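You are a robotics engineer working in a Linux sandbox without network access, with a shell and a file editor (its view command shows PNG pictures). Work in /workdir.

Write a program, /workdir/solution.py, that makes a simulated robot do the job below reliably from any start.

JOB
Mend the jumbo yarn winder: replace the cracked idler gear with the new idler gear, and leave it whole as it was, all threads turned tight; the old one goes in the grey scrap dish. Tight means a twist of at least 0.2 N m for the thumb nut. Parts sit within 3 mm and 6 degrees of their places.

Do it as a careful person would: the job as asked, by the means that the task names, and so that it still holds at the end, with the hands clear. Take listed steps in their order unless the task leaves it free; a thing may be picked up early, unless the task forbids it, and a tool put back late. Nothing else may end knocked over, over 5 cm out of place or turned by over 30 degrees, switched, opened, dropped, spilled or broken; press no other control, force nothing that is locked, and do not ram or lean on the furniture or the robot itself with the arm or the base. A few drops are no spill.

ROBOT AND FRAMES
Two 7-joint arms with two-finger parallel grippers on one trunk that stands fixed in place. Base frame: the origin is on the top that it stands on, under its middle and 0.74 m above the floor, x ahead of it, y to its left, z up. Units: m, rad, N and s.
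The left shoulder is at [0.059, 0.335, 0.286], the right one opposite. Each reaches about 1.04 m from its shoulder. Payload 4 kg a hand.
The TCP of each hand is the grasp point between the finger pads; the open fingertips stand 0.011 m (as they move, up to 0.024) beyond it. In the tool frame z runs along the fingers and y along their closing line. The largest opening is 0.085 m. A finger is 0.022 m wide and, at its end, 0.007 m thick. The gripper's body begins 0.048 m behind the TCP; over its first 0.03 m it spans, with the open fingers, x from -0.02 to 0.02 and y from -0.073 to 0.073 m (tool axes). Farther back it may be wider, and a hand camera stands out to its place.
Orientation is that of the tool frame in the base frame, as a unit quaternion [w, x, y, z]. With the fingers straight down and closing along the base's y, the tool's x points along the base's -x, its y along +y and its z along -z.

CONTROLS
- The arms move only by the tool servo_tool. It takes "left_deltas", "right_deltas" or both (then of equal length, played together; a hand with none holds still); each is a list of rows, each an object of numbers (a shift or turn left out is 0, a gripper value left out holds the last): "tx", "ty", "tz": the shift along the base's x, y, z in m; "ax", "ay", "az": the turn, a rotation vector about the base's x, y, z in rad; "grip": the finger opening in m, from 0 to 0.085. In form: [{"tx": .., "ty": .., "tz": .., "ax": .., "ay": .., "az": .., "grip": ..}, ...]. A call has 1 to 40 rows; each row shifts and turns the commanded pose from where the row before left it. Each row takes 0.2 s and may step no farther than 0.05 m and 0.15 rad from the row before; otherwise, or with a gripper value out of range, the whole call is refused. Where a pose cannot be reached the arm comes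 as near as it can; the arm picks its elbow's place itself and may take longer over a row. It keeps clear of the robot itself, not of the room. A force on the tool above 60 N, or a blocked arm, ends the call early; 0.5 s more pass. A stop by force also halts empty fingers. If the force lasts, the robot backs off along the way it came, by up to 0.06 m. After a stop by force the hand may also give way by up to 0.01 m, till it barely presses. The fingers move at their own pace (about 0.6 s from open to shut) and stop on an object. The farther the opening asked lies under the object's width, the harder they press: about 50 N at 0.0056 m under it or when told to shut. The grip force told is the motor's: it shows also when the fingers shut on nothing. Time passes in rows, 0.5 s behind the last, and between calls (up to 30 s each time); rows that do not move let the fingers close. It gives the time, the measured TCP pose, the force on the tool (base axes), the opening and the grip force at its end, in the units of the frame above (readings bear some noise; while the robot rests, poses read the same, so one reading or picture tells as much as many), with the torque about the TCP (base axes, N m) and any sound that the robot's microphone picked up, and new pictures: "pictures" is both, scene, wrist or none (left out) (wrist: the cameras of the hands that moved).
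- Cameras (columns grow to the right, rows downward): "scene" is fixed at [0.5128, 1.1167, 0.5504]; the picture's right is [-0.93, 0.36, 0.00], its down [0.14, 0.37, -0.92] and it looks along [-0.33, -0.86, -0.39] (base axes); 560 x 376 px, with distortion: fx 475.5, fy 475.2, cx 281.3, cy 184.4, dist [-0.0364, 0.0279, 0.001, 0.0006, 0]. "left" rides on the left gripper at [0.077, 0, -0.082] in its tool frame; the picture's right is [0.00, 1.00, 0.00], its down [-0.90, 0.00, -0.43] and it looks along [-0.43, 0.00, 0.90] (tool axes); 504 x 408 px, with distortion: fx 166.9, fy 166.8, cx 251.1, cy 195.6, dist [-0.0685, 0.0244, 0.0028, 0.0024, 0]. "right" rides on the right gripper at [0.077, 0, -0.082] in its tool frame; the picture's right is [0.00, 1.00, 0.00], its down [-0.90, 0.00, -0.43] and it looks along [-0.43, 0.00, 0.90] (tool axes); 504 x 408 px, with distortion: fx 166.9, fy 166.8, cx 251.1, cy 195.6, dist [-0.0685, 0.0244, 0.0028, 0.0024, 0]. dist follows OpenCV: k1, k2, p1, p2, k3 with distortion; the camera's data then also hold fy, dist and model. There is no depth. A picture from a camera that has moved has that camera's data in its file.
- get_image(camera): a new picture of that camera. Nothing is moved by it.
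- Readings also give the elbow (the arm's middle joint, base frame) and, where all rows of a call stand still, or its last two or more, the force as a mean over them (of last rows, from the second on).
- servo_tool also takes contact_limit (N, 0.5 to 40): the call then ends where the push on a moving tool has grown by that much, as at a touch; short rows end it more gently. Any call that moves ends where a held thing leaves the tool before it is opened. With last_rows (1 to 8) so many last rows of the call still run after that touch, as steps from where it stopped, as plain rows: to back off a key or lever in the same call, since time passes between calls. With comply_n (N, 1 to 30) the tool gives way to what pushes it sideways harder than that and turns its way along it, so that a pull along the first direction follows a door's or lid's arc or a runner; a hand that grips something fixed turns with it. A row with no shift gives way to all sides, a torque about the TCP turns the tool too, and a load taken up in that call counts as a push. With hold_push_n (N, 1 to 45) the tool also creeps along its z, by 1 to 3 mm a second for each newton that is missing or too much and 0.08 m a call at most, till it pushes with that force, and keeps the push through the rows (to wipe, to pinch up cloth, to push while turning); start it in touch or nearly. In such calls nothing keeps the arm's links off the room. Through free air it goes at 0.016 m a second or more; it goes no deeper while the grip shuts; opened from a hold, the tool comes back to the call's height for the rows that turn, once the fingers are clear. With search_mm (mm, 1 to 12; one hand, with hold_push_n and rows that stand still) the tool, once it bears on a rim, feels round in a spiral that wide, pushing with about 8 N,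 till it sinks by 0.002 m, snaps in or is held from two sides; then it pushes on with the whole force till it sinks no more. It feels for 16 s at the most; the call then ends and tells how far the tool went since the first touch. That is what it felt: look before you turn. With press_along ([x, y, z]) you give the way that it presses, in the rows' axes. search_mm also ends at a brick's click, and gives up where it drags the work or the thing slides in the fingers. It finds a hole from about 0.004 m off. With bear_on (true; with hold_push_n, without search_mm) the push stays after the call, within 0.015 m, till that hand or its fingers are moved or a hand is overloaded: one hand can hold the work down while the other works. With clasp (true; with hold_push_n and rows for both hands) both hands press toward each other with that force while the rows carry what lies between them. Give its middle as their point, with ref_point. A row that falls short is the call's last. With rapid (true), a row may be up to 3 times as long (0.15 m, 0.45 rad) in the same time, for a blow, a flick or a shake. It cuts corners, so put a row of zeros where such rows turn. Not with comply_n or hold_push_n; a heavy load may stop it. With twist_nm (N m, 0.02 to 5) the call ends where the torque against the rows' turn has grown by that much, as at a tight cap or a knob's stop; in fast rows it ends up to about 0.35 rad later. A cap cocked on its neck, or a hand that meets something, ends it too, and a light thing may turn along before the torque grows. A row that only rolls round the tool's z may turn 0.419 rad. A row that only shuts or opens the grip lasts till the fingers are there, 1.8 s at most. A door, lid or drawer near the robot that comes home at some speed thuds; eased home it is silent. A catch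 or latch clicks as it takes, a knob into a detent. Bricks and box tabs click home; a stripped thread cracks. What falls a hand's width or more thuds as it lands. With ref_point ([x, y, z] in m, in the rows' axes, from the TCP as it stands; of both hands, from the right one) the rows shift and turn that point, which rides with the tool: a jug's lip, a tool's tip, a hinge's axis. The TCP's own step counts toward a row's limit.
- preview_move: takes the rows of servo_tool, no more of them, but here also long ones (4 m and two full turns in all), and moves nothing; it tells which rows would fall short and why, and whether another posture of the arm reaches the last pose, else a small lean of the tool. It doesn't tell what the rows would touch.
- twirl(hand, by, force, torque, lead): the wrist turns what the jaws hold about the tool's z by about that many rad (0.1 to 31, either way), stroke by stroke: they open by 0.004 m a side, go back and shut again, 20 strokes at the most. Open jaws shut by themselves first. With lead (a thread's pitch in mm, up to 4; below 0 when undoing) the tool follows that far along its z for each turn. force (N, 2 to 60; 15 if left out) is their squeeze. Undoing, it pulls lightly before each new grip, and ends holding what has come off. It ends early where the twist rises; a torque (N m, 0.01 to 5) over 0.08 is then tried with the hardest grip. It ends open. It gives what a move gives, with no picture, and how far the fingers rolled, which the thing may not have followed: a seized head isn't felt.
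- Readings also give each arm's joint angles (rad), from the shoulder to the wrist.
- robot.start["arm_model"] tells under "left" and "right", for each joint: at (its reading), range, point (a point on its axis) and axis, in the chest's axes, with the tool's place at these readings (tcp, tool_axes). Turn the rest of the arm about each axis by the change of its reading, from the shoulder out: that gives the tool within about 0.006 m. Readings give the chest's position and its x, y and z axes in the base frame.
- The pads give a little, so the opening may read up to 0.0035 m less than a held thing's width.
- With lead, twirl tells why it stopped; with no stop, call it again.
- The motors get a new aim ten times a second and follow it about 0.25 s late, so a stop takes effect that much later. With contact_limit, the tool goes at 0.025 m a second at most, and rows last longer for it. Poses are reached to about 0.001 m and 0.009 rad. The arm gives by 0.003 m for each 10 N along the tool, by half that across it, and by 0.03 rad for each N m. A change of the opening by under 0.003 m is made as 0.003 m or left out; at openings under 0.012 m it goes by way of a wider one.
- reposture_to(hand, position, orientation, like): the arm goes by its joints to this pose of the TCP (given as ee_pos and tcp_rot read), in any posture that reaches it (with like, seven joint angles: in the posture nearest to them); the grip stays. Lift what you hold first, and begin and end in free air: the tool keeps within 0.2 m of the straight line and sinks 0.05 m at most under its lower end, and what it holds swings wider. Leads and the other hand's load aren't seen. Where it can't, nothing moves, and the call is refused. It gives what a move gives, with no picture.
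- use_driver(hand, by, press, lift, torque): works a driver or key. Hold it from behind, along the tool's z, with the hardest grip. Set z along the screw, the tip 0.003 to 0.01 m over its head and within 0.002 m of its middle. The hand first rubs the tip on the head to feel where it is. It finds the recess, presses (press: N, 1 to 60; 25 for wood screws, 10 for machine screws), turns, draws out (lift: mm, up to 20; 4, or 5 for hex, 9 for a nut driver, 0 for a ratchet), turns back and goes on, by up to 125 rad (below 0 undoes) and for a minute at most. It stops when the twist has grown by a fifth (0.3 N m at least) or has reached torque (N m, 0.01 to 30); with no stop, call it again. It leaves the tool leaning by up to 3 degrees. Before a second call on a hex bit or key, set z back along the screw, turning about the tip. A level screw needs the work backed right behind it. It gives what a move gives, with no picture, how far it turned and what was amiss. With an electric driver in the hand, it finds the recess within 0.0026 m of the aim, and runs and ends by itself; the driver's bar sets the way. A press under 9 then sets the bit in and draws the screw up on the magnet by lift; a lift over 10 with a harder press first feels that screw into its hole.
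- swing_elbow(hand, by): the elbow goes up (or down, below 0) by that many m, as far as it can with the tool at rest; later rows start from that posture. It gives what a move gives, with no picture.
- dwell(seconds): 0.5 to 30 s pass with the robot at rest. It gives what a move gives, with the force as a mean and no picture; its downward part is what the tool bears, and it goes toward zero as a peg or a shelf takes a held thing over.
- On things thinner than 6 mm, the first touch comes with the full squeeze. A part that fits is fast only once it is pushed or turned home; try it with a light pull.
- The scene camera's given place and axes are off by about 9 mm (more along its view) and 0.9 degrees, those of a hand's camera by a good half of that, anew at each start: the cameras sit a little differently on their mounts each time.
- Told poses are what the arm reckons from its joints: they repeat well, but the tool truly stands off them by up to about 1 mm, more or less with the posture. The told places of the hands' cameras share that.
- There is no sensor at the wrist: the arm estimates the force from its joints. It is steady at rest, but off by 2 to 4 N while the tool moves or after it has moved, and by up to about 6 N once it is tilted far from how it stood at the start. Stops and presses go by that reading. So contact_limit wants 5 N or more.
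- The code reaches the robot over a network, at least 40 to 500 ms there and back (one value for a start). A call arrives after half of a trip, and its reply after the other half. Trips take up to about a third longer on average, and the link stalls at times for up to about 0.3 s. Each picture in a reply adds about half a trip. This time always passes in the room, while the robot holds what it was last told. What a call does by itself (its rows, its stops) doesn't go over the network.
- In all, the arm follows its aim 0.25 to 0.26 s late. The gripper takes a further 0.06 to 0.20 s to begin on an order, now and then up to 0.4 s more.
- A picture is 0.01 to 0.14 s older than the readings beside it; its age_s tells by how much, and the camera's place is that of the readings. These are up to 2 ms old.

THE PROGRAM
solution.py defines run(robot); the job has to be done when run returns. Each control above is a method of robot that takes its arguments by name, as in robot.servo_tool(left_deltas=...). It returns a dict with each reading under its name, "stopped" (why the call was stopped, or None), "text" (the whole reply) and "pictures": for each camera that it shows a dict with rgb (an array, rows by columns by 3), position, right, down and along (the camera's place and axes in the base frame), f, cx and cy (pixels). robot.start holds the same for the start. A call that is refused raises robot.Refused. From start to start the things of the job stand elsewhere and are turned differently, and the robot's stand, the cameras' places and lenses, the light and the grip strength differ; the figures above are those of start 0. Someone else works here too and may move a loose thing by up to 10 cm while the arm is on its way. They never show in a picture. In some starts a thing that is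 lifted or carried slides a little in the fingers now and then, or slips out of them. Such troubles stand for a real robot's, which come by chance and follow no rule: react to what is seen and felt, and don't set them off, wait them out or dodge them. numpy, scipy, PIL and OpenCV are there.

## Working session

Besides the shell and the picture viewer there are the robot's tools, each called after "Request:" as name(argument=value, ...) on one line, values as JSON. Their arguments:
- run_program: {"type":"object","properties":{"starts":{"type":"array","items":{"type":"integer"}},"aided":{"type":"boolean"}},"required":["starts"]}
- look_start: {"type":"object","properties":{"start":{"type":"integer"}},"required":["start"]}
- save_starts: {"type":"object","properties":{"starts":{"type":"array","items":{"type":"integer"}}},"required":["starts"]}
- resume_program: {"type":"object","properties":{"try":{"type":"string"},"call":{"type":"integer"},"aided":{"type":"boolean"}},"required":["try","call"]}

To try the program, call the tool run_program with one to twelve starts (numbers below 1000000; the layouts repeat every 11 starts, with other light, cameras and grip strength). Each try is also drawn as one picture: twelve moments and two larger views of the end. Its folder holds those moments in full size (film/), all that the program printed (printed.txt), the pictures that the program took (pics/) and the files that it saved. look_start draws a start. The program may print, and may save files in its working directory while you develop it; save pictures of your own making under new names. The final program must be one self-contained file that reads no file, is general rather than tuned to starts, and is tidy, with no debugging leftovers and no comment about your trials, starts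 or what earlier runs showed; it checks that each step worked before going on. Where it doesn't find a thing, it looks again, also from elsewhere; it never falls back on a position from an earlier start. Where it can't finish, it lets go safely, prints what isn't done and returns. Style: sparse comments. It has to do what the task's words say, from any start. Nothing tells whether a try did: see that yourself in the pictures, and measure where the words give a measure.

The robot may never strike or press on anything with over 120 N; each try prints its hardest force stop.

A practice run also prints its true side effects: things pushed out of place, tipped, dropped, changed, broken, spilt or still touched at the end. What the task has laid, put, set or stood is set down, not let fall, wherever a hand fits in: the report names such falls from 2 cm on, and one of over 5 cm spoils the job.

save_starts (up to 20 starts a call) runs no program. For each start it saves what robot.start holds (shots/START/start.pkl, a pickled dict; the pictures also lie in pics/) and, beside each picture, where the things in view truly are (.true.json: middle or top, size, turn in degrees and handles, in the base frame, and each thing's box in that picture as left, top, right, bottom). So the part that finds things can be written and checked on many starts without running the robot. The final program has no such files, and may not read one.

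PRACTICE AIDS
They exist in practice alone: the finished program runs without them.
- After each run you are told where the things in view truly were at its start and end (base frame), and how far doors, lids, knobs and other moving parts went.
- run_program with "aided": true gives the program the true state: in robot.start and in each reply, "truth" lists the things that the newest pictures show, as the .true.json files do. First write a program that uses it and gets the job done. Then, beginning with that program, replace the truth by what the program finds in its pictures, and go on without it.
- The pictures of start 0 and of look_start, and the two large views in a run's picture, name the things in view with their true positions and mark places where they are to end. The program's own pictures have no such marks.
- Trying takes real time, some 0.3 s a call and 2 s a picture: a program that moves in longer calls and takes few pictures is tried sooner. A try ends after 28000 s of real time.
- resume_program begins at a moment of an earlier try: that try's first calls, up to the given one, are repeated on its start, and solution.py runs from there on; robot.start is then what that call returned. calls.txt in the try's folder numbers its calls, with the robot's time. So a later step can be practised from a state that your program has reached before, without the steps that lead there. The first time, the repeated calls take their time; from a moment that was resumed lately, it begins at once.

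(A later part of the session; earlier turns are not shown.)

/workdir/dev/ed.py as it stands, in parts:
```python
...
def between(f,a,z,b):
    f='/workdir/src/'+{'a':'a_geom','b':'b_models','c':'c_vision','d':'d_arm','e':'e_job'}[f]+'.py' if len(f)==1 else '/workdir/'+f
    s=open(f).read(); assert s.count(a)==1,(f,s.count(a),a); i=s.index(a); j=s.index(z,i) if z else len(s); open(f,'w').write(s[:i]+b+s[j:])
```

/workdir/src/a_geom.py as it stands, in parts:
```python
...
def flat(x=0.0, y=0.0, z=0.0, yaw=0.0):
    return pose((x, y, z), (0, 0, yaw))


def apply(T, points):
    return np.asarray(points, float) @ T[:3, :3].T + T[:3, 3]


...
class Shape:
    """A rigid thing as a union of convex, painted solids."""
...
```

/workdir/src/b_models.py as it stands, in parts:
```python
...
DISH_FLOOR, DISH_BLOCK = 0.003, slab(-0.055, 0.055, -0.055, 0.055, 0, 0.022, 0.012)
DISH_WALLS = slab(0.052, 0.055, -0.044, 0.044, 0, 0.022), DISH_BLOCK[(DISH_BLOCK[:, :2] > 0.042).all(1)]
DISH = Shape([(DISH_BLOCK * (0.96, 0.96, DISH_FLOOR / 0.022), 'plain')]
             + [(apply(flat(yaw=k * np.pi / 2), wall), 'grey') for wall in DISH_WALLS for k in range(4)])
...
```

```bash
cd /workdir && head -c 29000 src/e_job.py
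```

```text
# ---------------------------------------------------------------- the job

HIGH, HOVER, OFF_TRUNK, SURE = 0.31, 0.065, 0.17, 0.82
STROKE, THREAD_PITCH, TIGHT = 5.0, 0.001, 0.2
ADVANCE = THREAD_PITCH * STROKE / (2 * np.pi)
PADS = flat(z=0.015)
ASIDE = [(0, 0, 0), (0, 0, 0), (1, 0, 0), (-1, 0, 0), (0, 1, 0), (0, -1, 0)]
LANDING_TILTS = np.radians(np.outer((0, 3, 6, 9, 12, 15, 90, 95, 100, 105, 170, 180), (1, -1))).ravel()


def waist_grasps(part, waist, width):
    """Tool poses in a part's frame that close across a waist from above, with how well the pads cover it."""
    up, line = part.T[2, :3], np.linspace(-0.004, 0.004, 5)
    level = np.arctan2(*(up @ waist[:3, :3])[1::-1])
    for spin in level + np.arange(24) * np.pi / 12 if part.is_round and waist[2, 2] > 0.5 else (0, np.pi):
        frame = waist @ flat(yaw=spin)
        x, y, z = up @ frame[:3, :3]
        for pitch in np.arctan2(x, z) + np.radians(np.arange(-55, 56, 5)) if abs(y) < 0.6 else ():
            G = frame @ pose(turn=(0, pitch, 0)) @ UPSIDE_DOWN
            for side, depth in product(np.linspace(-0.008, 0.008, 5), (0.0, 0.002, 0.004, 0.007, 0.012)):
                inside = np.minimum(0.011 - np.abs(line * np.sin(pitch) + side), depth + line * np.cos(pitch)).clip(0)
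                yield G @ pose((side, 0, depth - fingertip(width))), np.mean(inside / (inside + 0.003))


def landing(part, G, body):
    """The price and the pose of the best way to set a part down from the grasp G: upright, or else on its side."""
    spins = Rotation.from_rotvec(np.outer(LANDING_TILTS, G[:3, 1] if abs(G[2, 1]) < 0.5 else G[:3, 0]))
    ups = spins.as_matrix()[:, 2]
    lows, leans = (part.cloud @ ups.T).min(0), np.arccos(np.clip(-ups @ G[:3, 2], -1, 1))
    prices = (np.abs(LANDING_TILTS) + 0.5 * leans ** 2 + 20 * np.maximum(leans - 1.05, 0)
              + 200 * np.maximum(lows + 0.001 - (apply(G, body) @ ups.T).min(0), 0))
    k = prices.argmin()
    return prices[k], pose((*-spins[k].apply(part.middle)[:2], -lows[k]), spins[k].as_rotvec())


class Job:
    def __init__(self, robot):
        self.robot = robot
        self.arms = [Arm(robot, hand) for hand in ('left', 'right')]
        self.first_views = [View(robot.start['pictures']['scene'], np.zeros(6))] + [a.first_view for a in self.arms]
        self.arm, self.bench = None, Bench([np.zeros(3), *(arm.shoulder for arm in self.arms)])
        self.frame, self.dish = Thing('frame', FRAME), Thing('scrap dish', DISH, folds=4)
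        self.crank, self.spindle = Thing('crank', CRANK, folds=30), Thing('spindle', SPINDLE, folds=10)
        self.head, self.nuts, self.bridge = winding_head(), [thumb_nut(seat) for seat in NUT_SEATS], gear_bridge()
        self.old, self.new = idler_gear('cracked gear', 'yellow'), idler_gear('new gear', 'green')
        self.parts = [self.head, *self.nuts, self.bridge, self.old, self.new]
        for part in self.parts:
            part.seated = part is not self.new
        self.held, self.hold, self.width, self.slid = None, None, None, False
        self.lost, self.scrapped, self.tight = None, False, set()
        self.surveyed = self.measured = self.inspected = False

    def things(self, *but):
        return [thing for thing in (self.frame, self.crank, self.spindle, self.dish, *self.parts)
                if thing.T is not None and thing not in (self.lost, *but)]

    # ---- moving

    def move(self, *targets, **options):
        arrived = self.arm.move(*targets, **options)
        if self.held:
            self.held.T = self.arm.T @ self.hold
            if self.arm.opening < self.width - 0.008 or 'left the' in (self.arm.stopped or ''):
                self.arm.grip(self.width + 0.006)
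                self.lose(self.held)
        return arrived

    def lose(self, part):
        self.held, self.lost, part.seated = None, part, False
        raise Anew

    def lifts(self, poses, grip):
        """How far each tool pose has to rise to clear what stands there, and the arm's own fold."""
        body = hand_cloud(max(self.arm.opening, grip or 0))
        if self.held:
            body = np.vstack([body, apply(self.hold, self.held.cloud)])
        terrain = self.bench.terrain(self.things(self.held), 0.015)
        clearances = np.array([self.bench.clearance(terrain, apply(T, body)) for T in poses])
        folds = self.arm.fold(np.array([apply(T, WRIST) for T in poses]))
        return np.maximum((0.012 if self.held else 0.025) - clearances, folds)

    def ways(self):
        load = apply(self.hold, self.held.cloud)
        return Ways(self.arm, self.bench, self.things(self.held), load, hand_cloud(self.width))

    def path(self, goal, grip):
        route = self.arm.route(goal, self.ways().track(goal) if self.held else None)
        levels, lifts = np.array([T[2, 3] for T in route]), self.lifts(route, grip)
        needed = levels + (lifts if self.held else np.maximum(lifts, 0))
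        needed[[0, -1]] = np.maximum(needed, levels)[[0, -1]]
        steps = np.abs(np.subtract.outer(*[np.arange(len(route))] * 2))
        heights = (needed - 0.03 * np.maximum(steps - 1, 0)).max(1)
        poses = [raised(T, lift) for T, lift in zip(route, heights - levels)]
        return [self.arm.leaned(T, T[:3, 3]) for T in (poses[0], *poses, poses[-1])] + [goal]

    def rise(self, height):
        poses = [raised(self.arm.aim, lift) for lift in np.linspace(0, max(0, height - self.arm.aim[2, 3]), 8)]
        self.move(*[self.arm.leaned(T, T[:3, 3]) for T in poses], step=0.045)

    def gets_to(self, goal, grip=None):
        """Go to goal over whatever stands in the way; false if the arm does not arrive."""
        for again in (False, True):
            if self.arm.wound_up() and (again or not self.held):
                self.rise(0.36)
                self.arm.unwind()
            poses, body = self.path(goal, grip), apply(goal, hand_cloud(self.arm.opening))
            wary = again or self.bench.clearance(self.bench.clutter, body, table=False) < 0
            for k in range(0, len(poses), 14):
                arrived = self.move(*poses[k:k + 14], step=0.04, grip=grip, **({'contact_limit': 15} if wary else {}))
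                if self.arm.stopped:
                    break
                self.arm.keep_elbow_up()
            if arrived:
                return True
        return False

    def travel(self, goal, grip=None):
        if not self.gets_to(goal, grip):
            raise Failed('the arm does not get where it should')

    def ease(self, goal, step=0.004, limit=8):
        """A guarded move; gives by how much it ended short of goal."""
        self.move(goal, step=step, contact_limit=limit)
        return apart(self.arm.T, goal)

    def let_go(self):
        self.held = None
        self.arm.grip(self.width + 0.012)
        self.move(raised(self.arm.aim, 0.02), raised(self.arm.aim, HOVER), step=0.01)

    # ---- finding things

    def look_down(self, point, height, twist=None, aside=0.04):
        """A picture with the camera that high and that far aside of point."""
        arm, grip = self.arm, None if self.held else OPEN
        yaw = arm.bearing(point) + (np.clip(arm.twist_now(), -2.4, 2.4) if twist is None else twist)
        T = upright(*(np.r_[point[:2], height] + (aside - 0.077) * heading(yaw)), yaw)
        T[:2, 3] *= max(1, OFF_TRUNK / norm(T[:2, 3]))
        T = raised(T, max(0, self.lifts([T], grip)[0]))
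        self.gets_to(arm.leaned(T, T[:3, 3]), grip)
        return arm.look()

    def look_round(self, T, height, spread, aside=0.04):
        """Four pictures from all sides, and from places along the x of T."""
        first = np.sign(self.arm.twist_now()) or 1
        return [self.look_down(apply(T, (x * spread, 0, 0)), height, first * twist, aside)
                for x, twist in ((0, 2.35), (-1, 0.8), (1, -0.8), (0, -2.35))]

    def find_winder(self):
        views, best = self.first_views, (0.0, None)
        for bearing in (None, 0.0, 0.8, 1.5):
            if bearing is not None:
                for arm in self.arms:
                    outward = bearing * np.sign(arm.shoulder[1])
                    arm.move(*arm.route(upright(*(arm.shoulder + 0.35 * heading(outward))[:2], 0.42, outward)))
                views = [arm.look() for arm in self.arms]
            for spot in patches(views, 'white', 0.055, [0.035], (0.3, 0), 0.9)[:12]:
                guesses = turns(spot, 1, np.pi / 18, inv(CRANK_SEAT))
                best = best_of([best, search(SKETCH, views, guesses, span=0.024, gap=4)])
            if best[0] > 0.35:
                break
        if best[0] < 0.2:
            raise Failed('the winder was not found')
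        return best[1]

    def calibrate(self, views):
        """Fit the winder's place and the hand camera's mount together."""
        rigid = [self.frame, self.crank] + [part for part in (self.bridge, *self.nuts) if part.seated]
        riders = [self.spindle] + [part for part in self.parts if part.seated and part not in rigid]
        before = self.frame.T
        if fit(rigid, views, (0.01, 0.01, 0, 0, 0, 0.05), self.things(*rigid), calibrate=True) < 0.4:
            raise Failed('the winder does not look as it should')
        for thing in riders:
            thing.T = self.frame.T @ inv(before) @ thing.T

    def phase(self, wheel, views):
        """Measure how a wheel is turned on its pin."""
        yaws = np.linspace(-np.pi, np.pi, max(8, 64 // wheel.folds), endpoint=False) / wheel.folds
        others = self.things(wheel)
        best = search(wheel.shape, views, [wheel.T @ flat(yaw=yaw) for yaw in yaws], others, span=0.001, gap=1.5)[1]
        if best is not None:
            trial = wheel.at(best)
            fit([trial], views, ON_SEAT, others, (2, 1.5, 1.5))
            wheel.T = wheel.T @ flat(yaw=yaw_of(inv(wheel.T) @ trial.T))

    def survey(self):
        guess = self.find_winder()
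        self.arm, idle = sorted(self.arms, key=lambda arm: norm(guess[:3, 3] - arm.shoulder))
        outward = np.sign(idle.shoulder[1]) * np.pi / 3
        aside = (idle.shoulder + 0.3 * heading(outward))[:2]
        idle.move(*idle.route(upright(*aside, 0.45, outward + np.clip(idle.twist_now(), -2, 2))), step=0.045)
        self.bench.clutter[:] = Bench.TALLEST
        views = self.look_round(guess, HIGH, 0.08)
        nearby = [guess @ flat(yaw=yaw) for yaw in np.radians(np.arange(-12, 13, 3))]
        sketch = Thing('winder', SKETCH, search(SKETCH, views, nearby, span=0.024, gap=4)[1])
        if sketch.T is None:
            raise Failed('the winder was not found')
        fit([sketch], views, (0.01, 0.01, 0, 0, 0, 0.05), reaches=(10, 8, 6, 4, 3), calibrate=True)
        self.frame.T, self.crank.T, self.spindle.T = sketch.T, sketch.T @ CRANK_SEAT, sketch.T @ SPINDLE_SEAT
        for part in (self.head, *self.nuts, self.bridge, self.old):
            part.T = sketch.T @ part.seat
        self.phase(self.crank, views)
        self.calibrate(views)
        for thing in (self.new, self.dish):
            self.spot(thing, views, guess[:3, 3], 0.6)
        self.bench.survey(views + self.first_views[1:], self.things())
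        for thing in (self.new, self.dish):
            if thing.T is None:
                hints = [T[:3, 3] for seen in (views, *([view] for view in self.first_views))
                         for score, T in self.sightings(thing, seen, guess[:3, 3], 0.6)[:2] if score > 0.4]
                self.bench.survey([self.hunt(thing, guess[:3, 3], hints)], self.things())
        self.note_head(views)
        self.surveyed = True

    def sightings(self, thing, views, centre, span):
        """The poses in which a thing may stand on the table about centre, each after its worth; the best first."""
        others, ring, found = self.things(thing), drum(thing.radius + 0.012, 0, 0)[None], [(0.0, None)]
        spots = patches(views, thing.paint, min(thing.radius, 0.05), [thing.height / 2], centre, span, others)[:6]
        reach = max(0.012, thing.radius / 3)
        for spot in (centre, *spots):
            score, T = search(thing.shape, views, turns(spot, thing.folds, thing.fine_turn), others, reach, 2.5)
            if score and self.arm.works_at(T[:3, 3]) and FRAME.distance(apply(inv(self.frame.T) @ T, [0.01 * UP])) > 0:
                slides = [T @ pose(1.6 * reach * np.array(way)) for way in ASIDE[1:]]
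                score, T = search(thing.shape, views, slides, others, reach, 2.5)
                trial = thing.at(T)
                score += fit([trial], views, ON_TABLE, others)
                bare = painted(views, 'bare', apply(trial.T, ring), [trial, *others])
                found.append((score - max(0, 0.9 - np.nansum(bare) / (np.isfinite(bare).sum() + 1)), trial.T))
        return sorted(found, key=lambda option: -option[0])

    def spot(self, thing, views, centre, span):
        """Find a thing that stands on the table within span of centre, in these pictures."""
        score, T = self.sightings(thing, views, centre, span)[0]
        if score > SURE:
            thing.T = T
        return score > SURE

    def lookouts(self, about, hints=()):
        """Places in reach to look from, ever farther from where a thing is expected."""
        ring = [about + far * heading(way) for far in (0.15, 0.3) for way in np.arange(4) * np.pi / 2]
        return [point for point in (*hints, about, *ring) if self.arm.works_at(point)]

    def hunt(self, thing, about, hints=()):
        """Look for a thing from above, from more places while it isn't found; gives the picture that shows it."""
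        def look(point, twist):
            view = self.look_down(point, 0.2, twist)
            return *self.sightings(thing, [view], point, 0.3)[0], view

        best = (0.0, None, None)
        for k, point in enumerate(self.lookouts(about, hints)):
            twist = (0.0, 1.5, -1.5)[k % 3]
            score, T, _ = look(point, twist)
            if score > 0.5 and self.arm.works_at(T[:3, 3]):
                best = best_of([best, look(T[:3, 3], wrap(twist + 1.5, 4.5))])
            if best[0] > SURE + 0.1 - 0.025 * k:
                thing.T = best[1]
                return best[2]
        raise Failed(f'the {thing.name} was not found')

    def locate(self, part):
        """Find a lost part, wherever and however it lies."""
        def look_round(point, height, spread, aside):
            views = self.look_round(flat(*point[:2]), height, spread, aside)
            for view in views:
                view.single_out(part.paint, others)
            return views

        others, best = self.things(), (0.0, None, None)
        for round_, point in enumerate(self.lookouts(part.centre())):
            views = look_round(point, 0.25, 0.04, 0.08)
            self.bench.survey(views, others)
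            spots = patches(views, 'new', min(part.radius, 0.05), np.arange(0.01, 0.11, 0.015), point, 0.3)
            spots = [spot for spot in spots if self.bench.is_top(spot) and self.arm.works_at(spot)][:6]
            finds = [any_pose(part, views, spot, others) for spot in (*spots, np.r_[point[:2], 0.05])]
            for score, T in sorted(finds, key=lambda found: -found[0])[:2]:
                spot = apply(T, part.middle)
                if score > 0.4 and best[0] < 0.75:
                    close = look_round(spot, spot[2] + part.size + 0.07, 0.0, 0.11)
                    best = best_of([best, (*any_pose(part, close, spot, others), close)])
            if best[0] > (0.62 if round_ else 0.7):
                _, part.T, close = best
                if part.stands():
                    part.T = flat(*part.T[:2, 3], 0, yaw_of(part.T))
                    self.is_there(part, close)
                return self.bench.survey(close, others + [part])
        raise Failed(f'the {part.name} was not found')

    def look_over(self, point):
        """See a spot from over the tall clutter beside it, to learn how near that really comes."""
        bench = self.bench
        offsets = (bench.grid - point)[(bench.clutter > 0.1) & (bench.room(bench.columns) > 0.1), :2]
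        if len(near := offsets[norm(offsets, axis=1) < 0.14]):
            twist = wrap(np.arctan2(*near.mean(0)[::-1]) - self.arm.bearing(point))
            bench.survey([self.look_down(point, HIGH, np.clip(twist, -2.4, 2.4), 0.22)], self.things())

    def seen_at(self, thing, views):
        """The pose in which pictures show a thing, if that is about where it should be."""
        trial = thing.at(thing.T)
        slack, reaches = (ON_SEAT, (3, 2, 1.5)) if thing.seated else (ON_TABLE, (6, 4, 3, 2, 1.5))
        share = fit([trial], views, slack, self.things(thing), reaches, pose(thing.T[:3, 3]))
        return trial.T if share > 0.38 and apart(trial.T, thing.T) < (0.006 if share < 0.75 else 0.015) else None

    def is_there(self, thing, views):
        if (T := self.seen_at(thing, views)) is not None:
            thing.T = T
        return T is not None

    def keep_track(self, view, but):
        """Note where the larger loose things are now, if a picture shows that they have been moved."""
        for thing in self.things(but, self.old, *self.nuts):
            if thing is self.dish or thing in self.parts and thing.stands():
                shown = view.sees(apply(thing.T, thing.shape.corners), self.things(thing)).mean() > 0.7
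                if shown and self.seen_at(thing, [view]) is None:
                    self.spot(thing, [view], thing.T[:3, 3], 0.12)

    def confirm(self, part):
        """Look whether a loose part is where it should be."""
        view = self.arm.look()
        if not self.is_there(part, [view]) and not part.seated:
            self.lose(part)
        self.keep_track(view, part)

    def confirm_dish(self):
        """Look whether the dish is where it should be; if it isn't, find it."""
        before = self.dish.T
        if not self.spot(self.dish, [self.arm.look()], before[:3, 3], 0.15):
            self.hunt(self.dish, before[:3, 3])
            return False
        return apart(self.dish.T, before) < 0.01

    def fit_held(self, view, hold, loose=False):
        """The held part's hold as fitted from a first guess, and the share of its rim that matches."""
        part = self.held
        trial, spin = part.at(view.tool @ hold), 0.1 if part.folds == 13 else 0.003
        slack = (0.004, 0.0007, 0.004, 0.005, 0.1, spin) if loose else (0.003, 0.0007, 0.0004, 0.003, 0.01, spin)
        share = fit([trial], [view], slack, self.things(part), (3, 2, 1.5, 1.5), view.tool @ PADS)
        return inv(view.tool) @ trial.T, share

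    def sight(self):
        """Measure the held part in the fingers, and notice if it has slid there; gives the picture."""
        part, view, before = self.held, self.arm.look(), self.hold
        rim = view.outline(part.shape, view.tool @ before)[0]

        def drift(hold):
            now, then = (view.project(apply(view.tool @ T, rim)) for T in (hold, before))
            return norm(now - then, axis=1).mean()

        self.hold, share = self.fit_held(view, before)
        guesses = [view.tool @ PADS @ pose((0, 0, z), (0, pitch, 0)) @ inv(PADS) @ before
                   for z in np.arange(-0.003, 0.013, 0.003) for pitch in np.radians(np.arange(-24, 25, 6))]
        guess = search(part.shape, [view], guesses, self.things(part), span=0.005, gap=1.5)[1]
        if guess is not None:
            hold, loose_share = self.fit_held(view, inv(view.tool) @ guess, loose=True)
            if loose_share > share + 0.15 and drift(hold) > 3:
                self.hold = hold
        self.slid |= drift(self.hold) > 1.4
        part.T = view.tool @ self.hold
        return view

    # ---- picking and placing

    def grasps(self, part):
        """The tool's poses in the part's frame, each side's from upright to ever more leaning."""
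        for yaw in (np.pi, 0):
            yield [upright(*part.grasp, yaw) @ pose((0, 0, 0.024), (0, lean, 0)) @ flat(z=-0.024 - 0.011 * abs(lean))
                   for lean in sorted(np.radians(np.arange(-40, 41)), key=abs)]

    def suits_seat(self, part, G):
        if norm(G[:3, 3] - part.grasp) > 0.004 or lean_of(G) > (0.01 if part in self.nuts else 0.1):
            return False
        tool = self.frame.T @ part.seat @ G
        return part in self.nuts or (self.arm.reaches(tool) and abs(self.arm.twist(tool)) < 2.65)

    def plan_grasp(self, part, missed):
        """The best way to take a part: the tool's pose in the part's frame, and the width between the fingers."""
        if not part.seated and (len(missed) > 1 or not part.stands()):
            return self.plan_rescue(part, missed)
        arm, body, options = self.arm, hand_cloud(part.width + 0.014), []
        terrains = [self.bench.terrain(self.things(part), margin) for margin in (0.005, 0.02)]
        for k in range(1 if part.seated else part.folds):
            T = part.T @ flat(yaw=2 * np.pi * k / part.folds)
            for side, leanings in enumerate(self.grasps(part)):
                usable = [G for G in leanings if arm.reaches(T @ G)]
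                fitting = next((G for G in usable if self.suits_seat(part, G)), None)
                for G in usable[:1] if fitting is None else [fitting]:
                    twist = arm.twist(T @ G)
                    clearance, room = (self.bench.clearance(terrain, apply(T @ G, body), False) for terrain in terrains)
                    cost = (2 * (fitting is None) + 3 * lean_of(G) + 0.5 * side + 20 * max(0, abs(twist) - 2.65)
                            + 0.1 * abs(twist - 2.2 * (part in self.nuts)) - 5 * min(room, 0))
                    if part.seated or clearance > 0.002:
                        options.append((cost, T, G))
        if not options:
            return self.plan_rescue(part, missed)
        _, part.T, G = min(options, key=lambda option: option[0])
        return G, part.width

    def plan_rescue(self, part, missed):
        """The grasp from which a part that lies anyhow can be set down most nearly upright, unlike those missed."""
        terrain, options = self.bench.terrain(self.things(), 0.0025, zoom=4), []
        for waist, width in part.waists:
            body = hand_cloud(width + 0.014) + (fingertip(width) - fingertip(width + 0.014)) * UP
            for G, cover in waist_grasps(part, waist, width):
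                tool = part.T @ G
                if cover > 0.15 and (clearance := self.bench.clearance(terrain, apply(tool, body))) > 0.0008:
                    cost = (landing(part, G, body)[0] + 0.5 * lean_of(tool) ** 2 + self.arm.strain(tool)
                            + 2 * abs(tool[2, 1]) - 1.5 * cover - 50 * min(clearance, 0.004)
                            + sum(max(0, 1 - norm(rotvec(inv(T) @ tool)) - 20 * apart(T, tool)) for T in missed))
                    options.append((cost, G, width))
        cost, G, width = min(options, key=lambda option: option[0], default=(np.inf, None, None))
        if np.isinf(cost):
            raise Hemmed(part)
        return G, width

    def take_hold(self, part, hold):
        self.held, self.hold, self.width, self.slid = part, hold, self.arm.opening, False
        self.hold = self.fit_held(self.arm.look(), hold)[0]

    def pick(self, part):
        """Take a part and lift it free; gives the grasp."""
        missed = []
        while len(missed) < 6:
            G, width = self.plan_grasp(part, missed)
            opening = width + (0.026 if part is self.head and lean_of(G) < 0.2 else 0.014)
            missed.append(part.T @ G)
            if not self.gets_to(raised(part.T @ G, HOVER), opening):
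                continue
            self.confirm(part)
            if self.move(raised(part.T @ G, 0.04)) and self.ease(part.T @ G) < 0.002:
                self.arm.grip(0)
                if abs(self.arm.opening - width) < 0.003:
                    self.take_hold(part, inv(G))
                    on_winder = part.seated or apply(part.T, part.cloud)[:, 2].min() > 0.01
                    free = raised(self.arm.aim, part.rise + 0.005 if on_winder else 0.01)
                    if any(self.ease(free, 0.003, 20) < 0.003 for _ in range(2)):
                        part.seated = False
                        return G
                    self.ease(missed[-1])
                    self.held = None
                self.arm.grip(opening)
            self.move(raised(self.arm.aim, HOVER), step=0.01)
        raise Hemmed(part)

    def free_spot(self, part, rest, radius):
        """A bare place on the table for the held part: in easy reach, by a short, low way, and far from the edges."""
        arm, bench, others = self.arm, self.bench, self.things(part)
        tops = np.maximum(bench.heights(others), bench.clutter)
        loose = bench.heights([thing for thing in (self.dish, *self.parts) if thing in others and not thing.seated])
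        margins = ((~bench.top, 0.05), (tops > 0, 0.025), (tops > 0.1, 0.06),
                   (loose > 0, 0.09 if part is self.head else 0.045))
        lack = sum(np.maximum(0, radius + margin - bench.room(blocked)) for blocked, margin in margins)
        out, home = (norm((bench.grid - end)[..., :2], axis=-1) for end in (arm.shoulder, self.frame.T[:3, 3]))
        spare = np.minimum(bench.room(~bench.top), 0.25) + np.minimum(bench.room(bench.clutter > 0.1), 0.18)
        cost = 20 * (lack + np.maximum(0, np.abs(out - 0.44) - 0.19)) + home - spare
        cost[~bench.top | (tops > 0) | (bench.grid[..., 0] < 0.05)] = np.inf
        terrain, body, ways, options = bench.terrain(others, 0.01), hand_cloud(self.width + 0.02), self.ways(), []
        for _ in range(50):
            k = np.unravel_index(cost.argmin(), cost.shape)
            spot, price = bench.grid[k], cost[k]
            cost[norm(bench.grid - spot, axis=-1) < 0.03] = np.inf
            for twist in np.linspace(-2.4, 2.4, 13):
                T = flat(*spot, arm.bearing(spot) + twist - tool_yaw(rest @ inv(self.hold))) @ rest
                tools = [T @ inv(self.hold)]
                if tilt_of(rest) > 1:  # it is to be taken again from the far side
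                    tools.append(turned(tools[0], np.pi * UP, spot))
                squeeze = max(0.02 - bench.clearance(terrain, apply(tool, body), table=False) for tool in tools)
                strain = sum(map(arm.strain, tools))
                options.append((price + 20 * max(0, squeeze) + strain + 0.15 * ways.price(tools[0]), T))
        cost, T = min(options, key=lambda option: option[0])
        if np.isinf(cost):
            raise Failed('there is no room on the table')
        return T

    def set_down(self, goal):
        """Lower the held part till it bears, and open the hand."""
        self.move(raised(goal, 0.02), step=0.015)
        self.ease(raised(goal, -0.008), 0.002, 6)
        if self.arm.T[2, 3] - goal[2, 3] > 0.003:
            self.ease(raised(goal, -0.008), 0.002, 8)
        self.let_go()

    def park(self):
        """Set the held part on the table, upright if the grasp allows."""
        part = self.held
        rest = landing(part, inv(self.hold), hand_cloud(self.width))[1]
        radius = min(norm(apply(rest, part.cloud)[:, :2], axis=1).max(), 0.065)
        for _ in range(4):
            T = self.free_spot(part, rest, radius)
            spot = apply(T, part.middle) * (1, 1, 0)
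            if (self.gets_to(raised(T @ inv(self.hold), 0.02))
                    and self.bench.is_bare(self.sight(), spot, radius + 0.01, self.things())):
                break
            self.bench.avoid(spot, radius + 0.01)
        self.set_down(T @ inv(self.hold))
        if tilt_of(rest) > 0.06:
            self.lose(part)
        part.T = flat(*part.T[:2, 3], 0, yaw_of(part.T))
        self.confirm(part)

    def fetch(self, part):
        """Take a part in a grasp that suits its seat; from another, it has to be set down first."""
        if not self.suits_seat(part, self.pick(part)):
            raise Anew

    def put_aside(self, part):
        if part.seated and part in self.nuts:
            self.unscrew(part)
        else:
            self.pick(part)
        self.park()

    def sits(self, part, views, share):
        """Whether pictures show a part on its seat, by that share of its rim."""
        trial = part.at(part.T)
        return (fit([trial], views, (0.003, 0.003, 0.003, 0.05, 0.05, 0.1), self.things(part)) > share
                and apart(trial.T, self.frame.T @ part.seat) < 0.003 and tilt_of(trial.T) < 0.1)

    def is_on_seat(self, part):
        """Look whether a part that was lost over its seat has come down onto it."""
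        seat = self.frame.T @ part.seat
        if norm((part.T - seat)[:2, 3]) > 0.005:
            return False
        views = self.look_round(seat, seat[2, 3] + part.height + 0.11, 0.0, 0.09)
        guesses = [raised(seat, lift) @ turn for lift in (0, 0.012)
                   for turn in turns((0, 0), part.folds, part.fine_turn / 2 if part.is_round else 2 * np.pi)]
        part.T = ranked(part.shape, views, guesses, cube(0.0005, 3), self.things(), 1.5)[0][1]
        return apart(part.T, seat) <
```

```bash
cd /workdir && tail -c +29001 src/e_job.py
```

```text
 0.003 and self.sits(part, views, 0.5)

    def recover(self):
        """Find the lost part, and note if it is where it belongs."""
        part, seat = self.lost, self.frame.T @ self.lost.seat
        self.rise(0.25)
        if not self.is_on_seat(part):
            self.locate(part)
        self.lost, off = None, inv(seat) @ part.T
        if norm(off[:3, 3]) < 0.003 and tilt_of(off) < 0.07 and (part.is_round or abs(yaw_of(off)) < 0.05):
            part.T, part.seated = seat @ flat(yaw=yaw_of(off) * part.is_round), True
        else:
            self.look_over(part.centre())

    def make_way(self, part):
        """Move what keeps the hand from a part: the nearest loose part, or else the topmost one on the winder.

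        If no part is in the way, the hand may come closer to the clutter."""
        gaps = {other: norm((other.centre() - part.centre())[:2]) - other.radius for other in self.parts
                if other is not part and not (other is self.old and self.is_scrapped())}
        near = sorted((other for other in gaps if gaps[other] < 0.075), key=gaps.get)
        movable = [other for other in near if not other.seated] or [other for other in gaps if other.seated]
        if near and not part.seated:
            self.put_aside(movable[0])
        elif not self.bench.trim():
            raise Hemmed(part)

    # ---- taking apart

    def note_head(self, views):
        """See which way the head leans: the spindle under it is turned the same way."""
        close = [self.look_down(self.spindle.T[:3, 3], 0.23, twist, 0.11) for twist in (-0.8, 0.8)]
        self.calibrate(views + close)
        self.phase(self.head, views + close)
        self.spindle.T = raised(self.head.T, -HEAD_SEAT[2, 3])

    def measure(self):
        views = self.look_round(self.frame.T, 0.14, 0.06)
        self.calibrate(views)
        for wheel in (self.crank, self.spindle, self.old):
            self.phase(wheel, views)
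        self.measured = True

    def over_stud(self, nut, height, twist):
        stud = apply(self.frame.T @ nut.seat, (0, 0, height))
        return self.arm.leaned(upright(*(stud + nut.grasp), self.arm.bearing(stud) + twist), stud + 0.011 * UP)

    def reach_round(self, nut, height, twist):
        goal = self.over_stud(nut, height, twist)
        self.travel(raised(goal, 0.03), nut.width + 0.012)
        if self.ease(goal) > 0.003:
            raise Failed('the hand does not get round a thumb nut')

    def unscrew(self, nut):
        arm, height = self.arm, 0.0
        self.tight.discard(nut)
        self.reach_round(nut, 0, -STROKE / 2)
        for stroke in range(16):
            arm.grip(0)
            if abs(arm.opening - nut.width) > 0.003:
                raise Failed('a thumb nut is not in the fingers')
            arm.roll(STROKE, ADVANCE)
            height = min(height + ADVANCE, 0.006)
            if stroke >= 6:
                low = arm.T
                self.held, self.hold, self.width = nut, inv(low) @ raised(self.frame.T @ nut.seat, height), nut.width
                if self.ease(raised(low, 0.008), 0.001, 8) < 0.002:
                    nut.seated = False
                    return self.take_hold(nut, self.hold)
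                self.move(low)
                self.held = None
            arm.grip(nut.width + 0.009)
            arm.roll(-STROKE)
            self.move(self.over_stud(nut, height, -STROKE / 2))
        raise Failed('a thumb nut does not come off')

    def is_scrapped(self):
        if not self.scrapped:
            return False
        gear = apply(inv(self.dish.T) @ self.old.T, self.old.cloud)
        return np.abs(gear[:, :2]).max() < 0.055 and gear[:, 2].min() < 0.008

    def scrap(self):
        """Lay the cracked gear in the dish."""
        arm, gear = self.arm, self.old

        def over_dish():
            centre = self.dish.T[:3, 3] + DISH_FLOOR * UP
            T = flat(*centre, arm.bearing(centre) + twist - tool_yaw(inv(self.hold)))
            tool = arm.leaned(T @ inv(self.hold), centre)
            return raised(tool, centre[2] - apply(tool @ self.hold, gear.shape.corners)[:, 2].min())

        self.scrapped = False
        self.pick(gear)
        twist = np.clip(arm.twist_now(), -1, 1)
        for _ in range(4):
            self.travel(raised(over_dish(), 0.04))
            self.sight()
            if self.confirm_dish():
                break
        self.set_down(over_dish())
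        self.scrapped, gear.T = True, flat(*gear.T[:2, 3], DISH_FLOOR, yaw_of(gear.T))
        self.confirm_dish()
        self.confirm(gear)

    # ---- putting together

    def aim_at_seat(self, seat):
        """The tool pose that brings the held part to a seat (winder's frame), from one picture of both."""
        view = self.sight()
        if self.slid:
            raise Anew
        marks = [thing.at(thing.T) for thing in (self.frame, self.crank)]
        slack = (0.001, 0.001, 0.0005, 0.002, 0.002, 0.003)
        fit(marks, [view], slack, self.things(self.frame, self.crank), (3, 2, 1.5))
        return marks[0].T @ seat @ inv(self.hold)

    def insert(self, part, seat, tries):
        """Lower the held part onto its seat, trying again a little aside (mm) or turned (degrees) while it snags."""
        self.travel(raised(self.frame.T @ seat @ inv(self.hold), part.rise + 0.012))
        for x, y, yaw in tries:
            goal = self.aim_at_seat(seat @ flat(x / 1000, y / 1000, 0, np.radians(yaw)))
            self.move(raised(goal, part.rise + 0.005), raised(goal, part.rise + 0.002), step=0.002)
            self.ease(raised(goal, -0.002), 0.0015, 7)
            if self.arm.T[2, 3] - goal[2, 3] < 0.002:
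                part.T, part.seated = self.frame.T @ seat, True
                self.let_go()
                if not self.is_there(part, [self.arm.look()]):
                    self.lose(part)
                return
            self.move(raised(goal, part.rise + 0.008), step=0.004)
        raise Anew

    def fit_gear(self):
        """Put on the new gear, turned so that its teeth pass between those of both neighbours."""
        views, votes = [self.look_down(self.frame.T[:3, 3], 0.12)], 0
        for wheel, seat in ((self.crank, CRANK_SEAT), (self.spindle, SPINDLE_SEAT)):
            self.phase(wheel, views)
            votes += np.exp(-1j * wheel.folds * yaw_of(inv(self.frame.T @ seat) @ wheel.T))
        self.fetch(self.new)
        self.insert(self.new, GEAR_SEAT @ flat(yaw=np.angle(votes) / 13), ASIDE + [(0, 0, 7), (0, 0, -7)])

    def fit_bridge(self):
        self.fetch(self.bridge)
        self.insert(self.bridge, BRIDGE_SEAT, ASIDE)

    def fit_head(self):
        self.phase(self.spindle, [self.look_down(self.spindle.T[:3, 3], 0.12, twist) for twist in (-0.8, 0.8)])
        self.fetch(self.head)
        seat = flat(*HEAD_SEAT[:3, 3], yaw_of(inv(self.frame.T) @ self.spindle.T))
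        self.insert(self.head, seat, [(0, 0, yaw) for yaw in (0, 4, -4, 8, -8, 18, -18, 36, -36)])

    def start_thread(self, nut):
        """Set the held nut on its stud and turn it till it resists a pull."""
        arm = self.arm
        nut_yaw = arm.bearing(apply(self.frame.T, nut.seat[:3, 3])) + STROKE / 2 - tool_yaw(inv(self.hold))
        seat = nut.seat @ flat(yaw=nut_yaw - yaw_of(self.frame.T))
        stud = apply(self.frame.T @ seat, (0, 0, 0.007))
        self.travel(raised(arm.leaned(self.frame.T @ raised(seat, 0.006) @ inv(self.hold), stud), 0.012))
        for x, y, _ in ASIDE:
            goal = arm.leaned(self.aim_at_seat(seat @ flat(x / 1000, y / 1000, 0.006)), stud)
            self.move(raised(goal, 0.005), step=0.002)
            self.ease(raised(goal, -0.004), 0.001, 6)
            arm.roll(-STROKE, -ADVANCE)
            low = arm.T
            if self.ease(raised(low, 0.006), 0.001, 7) > 0.003:
                self.move(low)
                self.held, nut.T, nut.seated = None, self.frame.T @ nut.seat, True
                return
            arm.roll(STROKE, 0.002)
        raise Anew

    def screw_on(self, nut):
        arm = self.arm
        self.fetch(nut)
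        self.start_thread(nut)
        for stroke in range(1, 8):
            arm.grip(nut.width + 0.009)
            arm.roll(STROKE)
            self.move(self.over_stud(nut, max(0.006 - stroke * ADVANCE, 0.001), STROKE / 2))
            arm.grip(nut.width - 0.002)
            arm.roll(-STROKE, -ADVANCE)
        arm.grip(nut.width + 0.012)
        self.move(raised(arm.aim, 0.03), step=0.01)

    def tighten(self, nut):
        """Turn a nut on with the hardest grip till it is felt to bear the twist."""
        arm = self.arm
        for _ in range(10):
            self.reach_round(nut, 0.0005, STROKE / 4)
            arm.grip(0)
            arm.roll(-STROKE / 2)
            loaded = arm.rolling_torque()
            arm.grip(nut.width + 0.012)
            twist = loaded - arm.rolling_torque()
            self.move(raised(arm.aim, 0.03), step=0.01)
            if twist > TIGHT:
                return self.tight.add(nut)
        raise Failed('a thumb nut does not get tight')

    def inspect(self):
        views = self.look_round(self.frame.T, 0.22, 0.0)
        for part in (self.new, self.bridge, *self.nuts, self.head):
            if not self.sits(part, views, 0.3):
                raise Failed(f'the {part.name} does not sit as it should')
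        self.look_down(self.dish.T[:3, 3], 0.15, 0.0)
        self.confirm_dish()
        self.confirm(self.old)
        self.inspected = self.is_scrapped()

    # ---- the steps

    def steps_left(self):
        """What remains to be done, in its order: each step's words, its action and what that acts on."""
        head, bridge, opened, mended = self.head, self.bridge, not self.old.seated, self.new.seated
        fallen = [part for part in self.parts if not part.seated and part in self.things(self.held)
                  and not part.stands() and not (part is self.old and self.is_scrapped())]
        steps = [(not self.held, 'set down what the hand holds', self.park),
                 (not self.lost, 'find the part that got away', self.recover),
                 *[(False, f'stand up the {part.name}', self.put_aside, part) for part in fallen],
                 (self.surveyed, 'find the winder, the new gear and the dish', self.survey),
                 (opened or not head.seated, 'take off the winding head', self.put_aside, head),
                 (self.measured, 'measure the winder', self.measure),
                 *[(opened or not nut.seated, 'take off a thumb nut', self.put_aside, nut) for nut in self.nuts],
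                 (opened or not bridge.seated, 'take off the gear bridge', self.put_aside, bridge),
                 (self.is_scrapped(), 'put the cracked gear in the dish', self.scrap),
                 (mended, 'put on the new gear', self.fit_gear),
                 (mended and bridge.seated, 'put back the gear bridge', self.fit_bridge),
                 *[(mended and nut.seated, 'put back a thumb nut', self.screw_on, nut) for nut in self.nuts],
                 *[(nut in self.tight, 'tighten a thumb nut', self.tighten, nut) for nut in self.nuts[::-1]],
                 (mended and head.seated, 'put back the winding head', self.fit_head),
                 (self.inspected, 'check the result', self.inspect)]
        return [step for done, *step in steps if not done]

    def attempt(self, action, *args):
        with suppress(Anew):
            try:
                action(*args)
            except Hemmed as trouble:
                self.make_way(trouble.part)

    def work(self):
        for _ in range(90):
            if not (steps := self.steps_left()):
                return
            self.attempt(*steps[0][1:])
        raise Failed('a part keeps slipping or does not go onto its seat')

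    def withdraw(self):
        with suppress(Failed, Anew, self.robot.Refused):
            if self.held:
                self.park()
        with suppress(Failed, self.robot.Refused):
            if self.arm and not self.held:
                self.arm.grip(max(self.arm.opening, 0.04))
                self.rise(HIGH)


def run(robot):
    job = Job(robot)
    try:
        job.work()
    except (Failed, robot.Refused) as reason:
        print(f'Stopped because {reason}. Not done:', '; '.join(step[0] for step in job.steps_left()))
    job.withdraw()
```

```bash
cd /workdir && cat dev/dish.py; cat dev/ed.py; cat dev/build.sh; cat dev/hooks.py; ls runs | tail -30
```

```text
from anytest import *
import types,maps
def one(run):
    j=maps.load(run,1); st=pickle.load(open('runs/'+run+'/start.pkl','rb')); out=run[:3]+run[9:].rjust(4)
    ns=[int(n) for n in re.findall(r'> confirm_dish.*?look (\d+)',open('runs/'+run+'/log.txt').read(),re.S)]
    for nn in [range(4)]+[[n] for n in ns[:1]+ns[-2:]]:
        V=[lv(run,n) for n in nn]
        if MIX:
            for v in V: v.paint['grey']=v.paint['grey']+v.paint['dark']
        x=[x for x in V[0].truth+st['truth'] if x['name']=='grey scrap dish'][0]; p=np.array(x.get('centre') or x['top'])
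        if len(V)>1: S=j.sightings(j.dish,V,j.frame.T[:3,3],.6)
        else:
            th=things_of(V[0]); j.things=lambda *a:[t for t in th if t.name!='scrap dish']; S=j.sightings(j.dish,V,th[3].T[:3,3],.15)
        out+=' %.2f/%.2f'%tuple(max([s for s,T in S if T is not None and (norm(T[:2,3]-p[:2])<.008)==k],default=0) for k in (1,0))
    return out.ljust(48)
cv2.setNumThreads(1); MIX=int(sys.argv[1])
with Pool(2) as p: print('\n'.join(p.map(one,[r[5:] for r in sys.argv[2:]],1)))
def sub(f,a,b):
    f='/workdir/src/'+{'a':'a_geom','b':'b_models','c':'c_vision','d':'d_arm','e':'e_job'}[f]+'.py' if len(f)==1 else '/workdir/'+f
    s=open(f).read(); assert s.count(a)==1,(f,s.count(a),a); open(f,'w').write(s.replace(a,b))
def between(f,a,z,b):
    f='/workdir/src/'+{'a':'a_geom','b':'b_models','c':'c_vision','d':'d_arm','e':'e_job'}[f]+'.py' if len(f)==1 else '/workdir/'+f
    s=open(f).read(); assert s.count(a)==1,(f,s.count(a),a); i=s.index(a); j=s.index(z,i) if z else len(s); open(f,'w').write(s[:i]+b+s[j:])
#!/bin/bash
cd /workdir; cat src/[a-z]_*.py > solution.py
[ "$1" = clean ] || cat dev/hooks.py >> solution.py
[ -f "$1" ] && cat "$1" >> solution.py
python3 -m py_compile solution.py; rm -rf __pycache__


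# ======== dev hooks
import pickle, sys, traceback, time as _time
cv2.setNumThreads(1)
D = dict(n=0, depth=0, t=0.0, truth=[], job=None, calls=0, reply=None)
_log = open('log.txt', 'w')
def L(*a):
    _log.write('%6.1f c%d %s%s\n' % (D['t'], D['calls'], '  ' * D['depth'], ' '.join(str(x) for x in a))); _log.flush()
def P(T):
    if T is None: return 'None'
    up = T[2, 2] > 0
    return '(%.1f %.1f %.1f y%.1f t%.1f)' % (*(T[:3, 3] * 1e3), np.degrees(yaw_of(T) if up else tool_yaw(T)), np.degrees(tilt_of(T if up else T @ UPSIDE_DOWN)))
def S(x):
    if isinstance(x, Thing): return x.name
    if isinstance(x, np.ndarray) and x.shape == (4, 4): return P(x)
    if isinstance(x, np.ndarray): return str(x.round(4))
    if isinstance(x, View): return 'v%s' % getattr(x, 'n', '')
    if isinstance(x, (list, tuple)): return '[' + ','.join(S(y) for y in x[:5]) + (',..' if len(x) > 5 else '') + ']'
    if isinstance(x, float): return '%.4g' % x
    if callable(x): return x.__name__
    return str(x)
class Spy:
    def __init__(s, r): s.r = r; s.start = r.start; s.Refused = r.Refused
    def __getattr__(s, name):
        def call(**k):
            rep = getattr(s.r, name)(**k); D['calls'] += 1; D['t'] = rep.get('time', D['t'])
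            if rep.get('truth'): D['truth'] = rep['truth']
            if name == 'get_image': D['pic'] = rep
            else:
                D['reply'] = rep
                h = k.get('hand') or ('left' if 'left_deltas' in k else 'right')
                T = pose(rep[h + '_ee_pos'], Rotation.from_quat(np.roll(rep[h + '_tcp_rot'], -1)).as_rotvec())
                txt = ' | '.join(l for l in rep['text'].split('\n') if not l.startswith(('left_', 'right_', 'chest', 'time', 'picture')) and 'joints allow' not in l)
                rows = k.get(h + '_deltas', [])
                L('.', name[:5], len(rows), {a: b for a, b in k.items() if not a.endswith('deltas') and a != 'hand'} or '', P(T), 'w%.1f' % (1e3 * rep[h + '_gripper_width']), 'g%.0f' % rep[h + '_grip_force'], 'F', rep[h + '_ft_force'], 'Tz', rep[h + '_wrist_torque'][2], 'q', np.round(rep[h + '_joint angles'], 2).tolist(), 'ez%.2f' % rep[h + '_elbow'][2], txt)
            return rep
        return call
SEEN = set()
_look = Arm.look
def look(self):
    v = _look(self); v.n = D['n']; D['n'] += 1; j = D['job']
    pickle.dump(dict(pic=D['pic']['pictures'][self.hand], tool=v.tool, w=self.opening, mount=self.mount.copy(), truth=D['pic'].get('truth'), t=D['t'],
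                     things=[(t.name, t.T, getattr(t, 'seated', None)) for t in j.things()], held=j.held and j.held.name, hold=j.hold), open('v%03d.pkl' % v.n, 'wb'))
    L('look', v.n, P(v.tool))
    for t in j.things():
        c = [x for x in D['pic'].get('truth') or [] if x['name'] == NAMES.get(t.name) and 'centre' in x]
        if not c: continue
        T = v.tool @ j.hold if t is j.held and j.hold is not None else t.T
        m = apply(T, (t.shape.corners.max(0) + t.shape.corners.min(0)) / 2)
        x = min(c, key=lambda x: norm(m - x['centre'])); d = (x['centre'] - m) * 1e3
        if t.name == 'thumb nut' and len(c) == 1 and min(j.nuts, key=lambda n: norm(n.T[:3, 3] - x['centre'])) is not t: continue
        key = (id(t), tuple((d / 3).round()))
        if t.name not in ('crank', 'spindle') and (norm(d) > (2.5 if t is j.held else 5) or abs(x['tilt'] - np.degrees(tilt_of(T))) > 3) and key not in SEEN:
            SEEN.add(key); L('# OFF', t.name, 'held' if t is j.held else '', d.round(1), 'tool', (d @ v.tool[:3, :3]).round(1), 'tilt', x['tilt'], 'believed %.0f' % np.degrees(tilt_of(T)), 'v%d' % v.n)
    return v
Arm.look = look
NAMES = {'winding head': 'winding head', 'thumb nut': 'thumb nut', 'gear bridge': 'gear bridge', 'cracked gear': 'cracked idler gear', 'new gear': 'idler gear', 'scrap dish': 'grey scrap dish', 'crank': 'crank wheel', 'spindle': 'spindle gear'}
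def TR(t):
    c = [x for x in D['truth'] if x['name'] == NAMES.get(t.name) and 'centre' in x]
    if not c or t.T is None: return ''
    m = apply(t.T, (t.shape.corners.max(0) + t.shape.corners.min(0)) / 2)
    x = min(c, key=lambda x: norm(m - x['centre']))
    return 'TRUE d=%s y%.0f t%.0f' % (((m - x['centre']) * 1e3).round(1), x['yaw'], x['tilt'])
_fit = fit
def fit(things, views, *a, **k):
    b = P(things[0].T); r = _fit(things, views, *a, **k)
    if not D.get('quiet'): L('fit', things[0].name, S(views), b, '->', P(things[0].T), 'share %.2f' % r, TR(things[0]), 'mount %s' % (views[0].mount * 1e3).round(1) if k.get('calibrate') else '')
    return r
_search = search
def search(*a, **k):
    r = _search(*a, **k); L('search', len(a[2]), '%.2f' % r[0], P(r[1])); return r
_any = any_pose
def any_pose(part, views, spot, others):
    D['quiet'] = 1; r = _any(part, views, spot, others); D['quiet'] = 0
    L('# any_pose', part.name, S(views), S(spot), '%.2f' % r[0], S(apply(r[1], part.middle)), 'tilt %.0f' % np.degrees(tilt_of(r[1])), TR(part.at(r[1]))); return r
_path = Job.path
def path(self, goal, grip):
    p = _path(self, goal, grip)
    if self.held:
        c = np.array([(T @ self.hold)[:3, 3] for T in p]); L('# carry', self.held.name, 'len %.0f top %.0f rows %d' % (1e3 * norm(np.diff(c, axis=0), axis=1).sum(), 1e3 * c[:, 2].max(), len(p)))
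    return p
Job.path = path
def trace(name, f):
    def g(self, *a, **k):
        L('>', name, *[S(x) for x in a], k or ''); D['depth'] += 1
        if name == 'attempt': save(self)
        try: r = f(self, *a, **k)
        except BaseException as e: L('!!', name, repr(e)); raise
        finally: D['depth'] -= 1
        if r is not None: L('<', name, S(r), ('hold ' + S((self.hold[:3, 3] * 1e3).round(1)) + S(np.degrees(rotvec(self.hold @ UPSIDE_DOWN @ flat(yaw=-yaw_of(self.hold @ UPSIDE_DOWN))).round(1)))) if name == 'sight' and self.held else '')
        if name == 'plan_rescue': L('# plan lean %.0f pitch %.0f width %.0f land %.0f strain %.1f' % (np.degrees(lean_of(a[0].T @ r[0])), np.degrees(lean_of(r[0])), r[1] * 1e3, np.degrees(tilt_of(landing(a[0], r[0], hand_cloud(r[1]))[1])), self.arm.strain(a[0].T @ r[0])))
        if name == 'sight' and self.slid: L('# slid')
        return r
    g.__name__ = name
    return g
def state(j):
    ts = (j.frame, j.crank, j.spindle, j.dish, *j.parts)
    return dict(top=np.packbits(j.bench.top), clutter=np.float16(j.bench.clutter), things=[(t.T, t.seated, getattr(t, 'seat', None)) for t in ts], hand=j.arm and j.arm.hand, mount=j.arm and j.arm.mount, step=D['step'], calls=D['calls'], see=__import__('zlib').compress(np.uint8(j.bench.see_through.clip(0, 2)).tobytes()), scrapped=j.scrapped, tight=[n in j.tight for n in j.nuts], flags=(j.surveyed, j.measured), lost=j.lost and j.parts.index(j.lost), held=bool(j.held))
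def save(j):
    pickle.dump(state(j), open('ck%02d.pkl' % D['step'], 'wb')); L('# step', D['step'], 'call', D['calls']); D['step'] += 1
D['step'] = 0
for _n, _f in list(vars(Job).items()):
    if callable(_f) and _n not in ('__init__', 'things', 'move', 'grasps', 'steps_left', 'ways', 'work', 'travel', 'over_stud', 'lifts', 'path', 'suits_seat', 'seen_at', 'is_scrapped', 'fit_held', 'lookouts', 'lose'): setattr(Job, _n, trace(_n, _f))
_init = Job.__init__
def init(self, robot): D['job'] = self; _init(self, robot)
Job.__init__ = init
_run = run
def run(robot):
    pickle.dump(robot.start, open('start.pkl', 'wb'))
    try: _run(Spy(robot))
    finally: L('end', traceback.format_exc()); print('t', D['t'], 'looks', D['n'])
031_start117
032_start130
032_start131
032_start132
032_start133
032_start134
032_start135
032_start136
032_start137
032_start138
032_start139
032_start140
032_start141
034_start135
035_start136
036_start136
037_start133
037_start141
037_start16
037_start200
037_start210
037_start212
037_start216
037_start37
040_start200
040_start204
040_start211
040_start212
040_start311
040_start50
```

```bash
cd /workdir && cat > /tmp/e1.py <<'E'
from ed import *
between('b',"DISH = Shape(","\nCRANK_SEAT,","""DISH = Shape([(apply(flat(yaw=k * np.pi / 2), wall), 'grey') for wall in DISH_WALLS for k in range(4)]
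             + [(DISH_BLOCK * (0.96, 0.96, DISH_FLOOR / 0.022), 'plain')])
""")
E
cp /tmp/e1.py dev/_e.py; dev/py dev/_e.py; time dev/py dev/dish.py 0 runs/040* runs/037* > /tmp/A.txt; sed -i "s|DISH_FLOOR / 0.022), 'plain')|DISH_FLOOR / 0.022), 'grey')|" src/b_models.py; dev/py dev/dish.py 0 runs/040* runs/037* > /tmp/B.txt; paste /tmp/A.txt /tmp/B.txt
```

```text
040 200 1.38/-0.11 1.44/0.00 1.54/0.00 1.74/0.00	040 200 1.70/-0.63 1.64/0.00 1.71/0.00 1.75/0.00
040 204 1.29/0.00 1.51/0.00 1.57/0.00 1.74/0.00 	040 204 1.57/0.00 1.69/0.00 1.73/0.00 1.74/0.00 
040 211 1.22/-0.23 1.36/0.00 1.49/0.00 1.74/0.00	040 211 1.54/-0.26 1.52/0.00 1.66/0.00 1.74/0.00
040 212 0.00/0.86 0.98/0.00 0.98/0.00 0.00/0.72 	040 212 0.00/0.99 1.03/0.00 1.03/0.00 0.81/0.64 
040 311 1.38/0.25 1.45/0.00 1.57/0.00 1.78/0.00 	040 311 1.51/0.37 1.65/0.00 1.73/0.00 1.78/0.00 
040  50 1.33/0.00 1.41/0.00 1.01/0.00 1.32/0.00 	040  50 1.38/0.00 1.37/0.97 1.19/0.00 1.32/0.00 
037 133 1.32/0.00 1.45/0.00 1.54/0.00 1.77/0.00 	037 133 1.66/0.00 1.67/0.00 1.71/0.00 1.77/0.00 
037 141 0.91/-0.25 0.00/0.97 1.14/-0.06 1.52/0.00	037 141 0.96/-0.33 1.36/1.14 1.21/-0.13 1.53/0.00
037  16 1.24/0.00 1.38/0.00 1.47/0.00 1.70/0.00 	037  16 1.30/0.00 1.51/0.00 1.62/0.00 1.70/0.00 
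037 200 1.35/-0.43 1.50/0.00 1.52/0.00 1.75/0.00	037 200 1.65/-0.19 1.67/0.00 1.70/0.00 1.75/0.00
037 210 1.34/-0.07 1.40/0.00 1.51/0.00 1.77/0.00	037 210 1.60/-0.25 1.63/0.00 1.66/0.00 1.77/0.00
037 212 0.00/0.87                               	037 212 0.00/0.97                               
037 216 1.47/0.00 1.54/0.00 1.57/0.00 1.76/0.00 	037 216 1.55/0.00 1.68/0.00 1.71/0.00 1.77/0.00 
037  37 1.20/0.46 1.36/0.16 1.45/0.00 1.59/0.00 	037  37 1.02/0.42 1.50/0.18 1.56/0.53 1.59/0.00 
real	0m25.371s
user	0m48.378s
sys	0m0.916s
```

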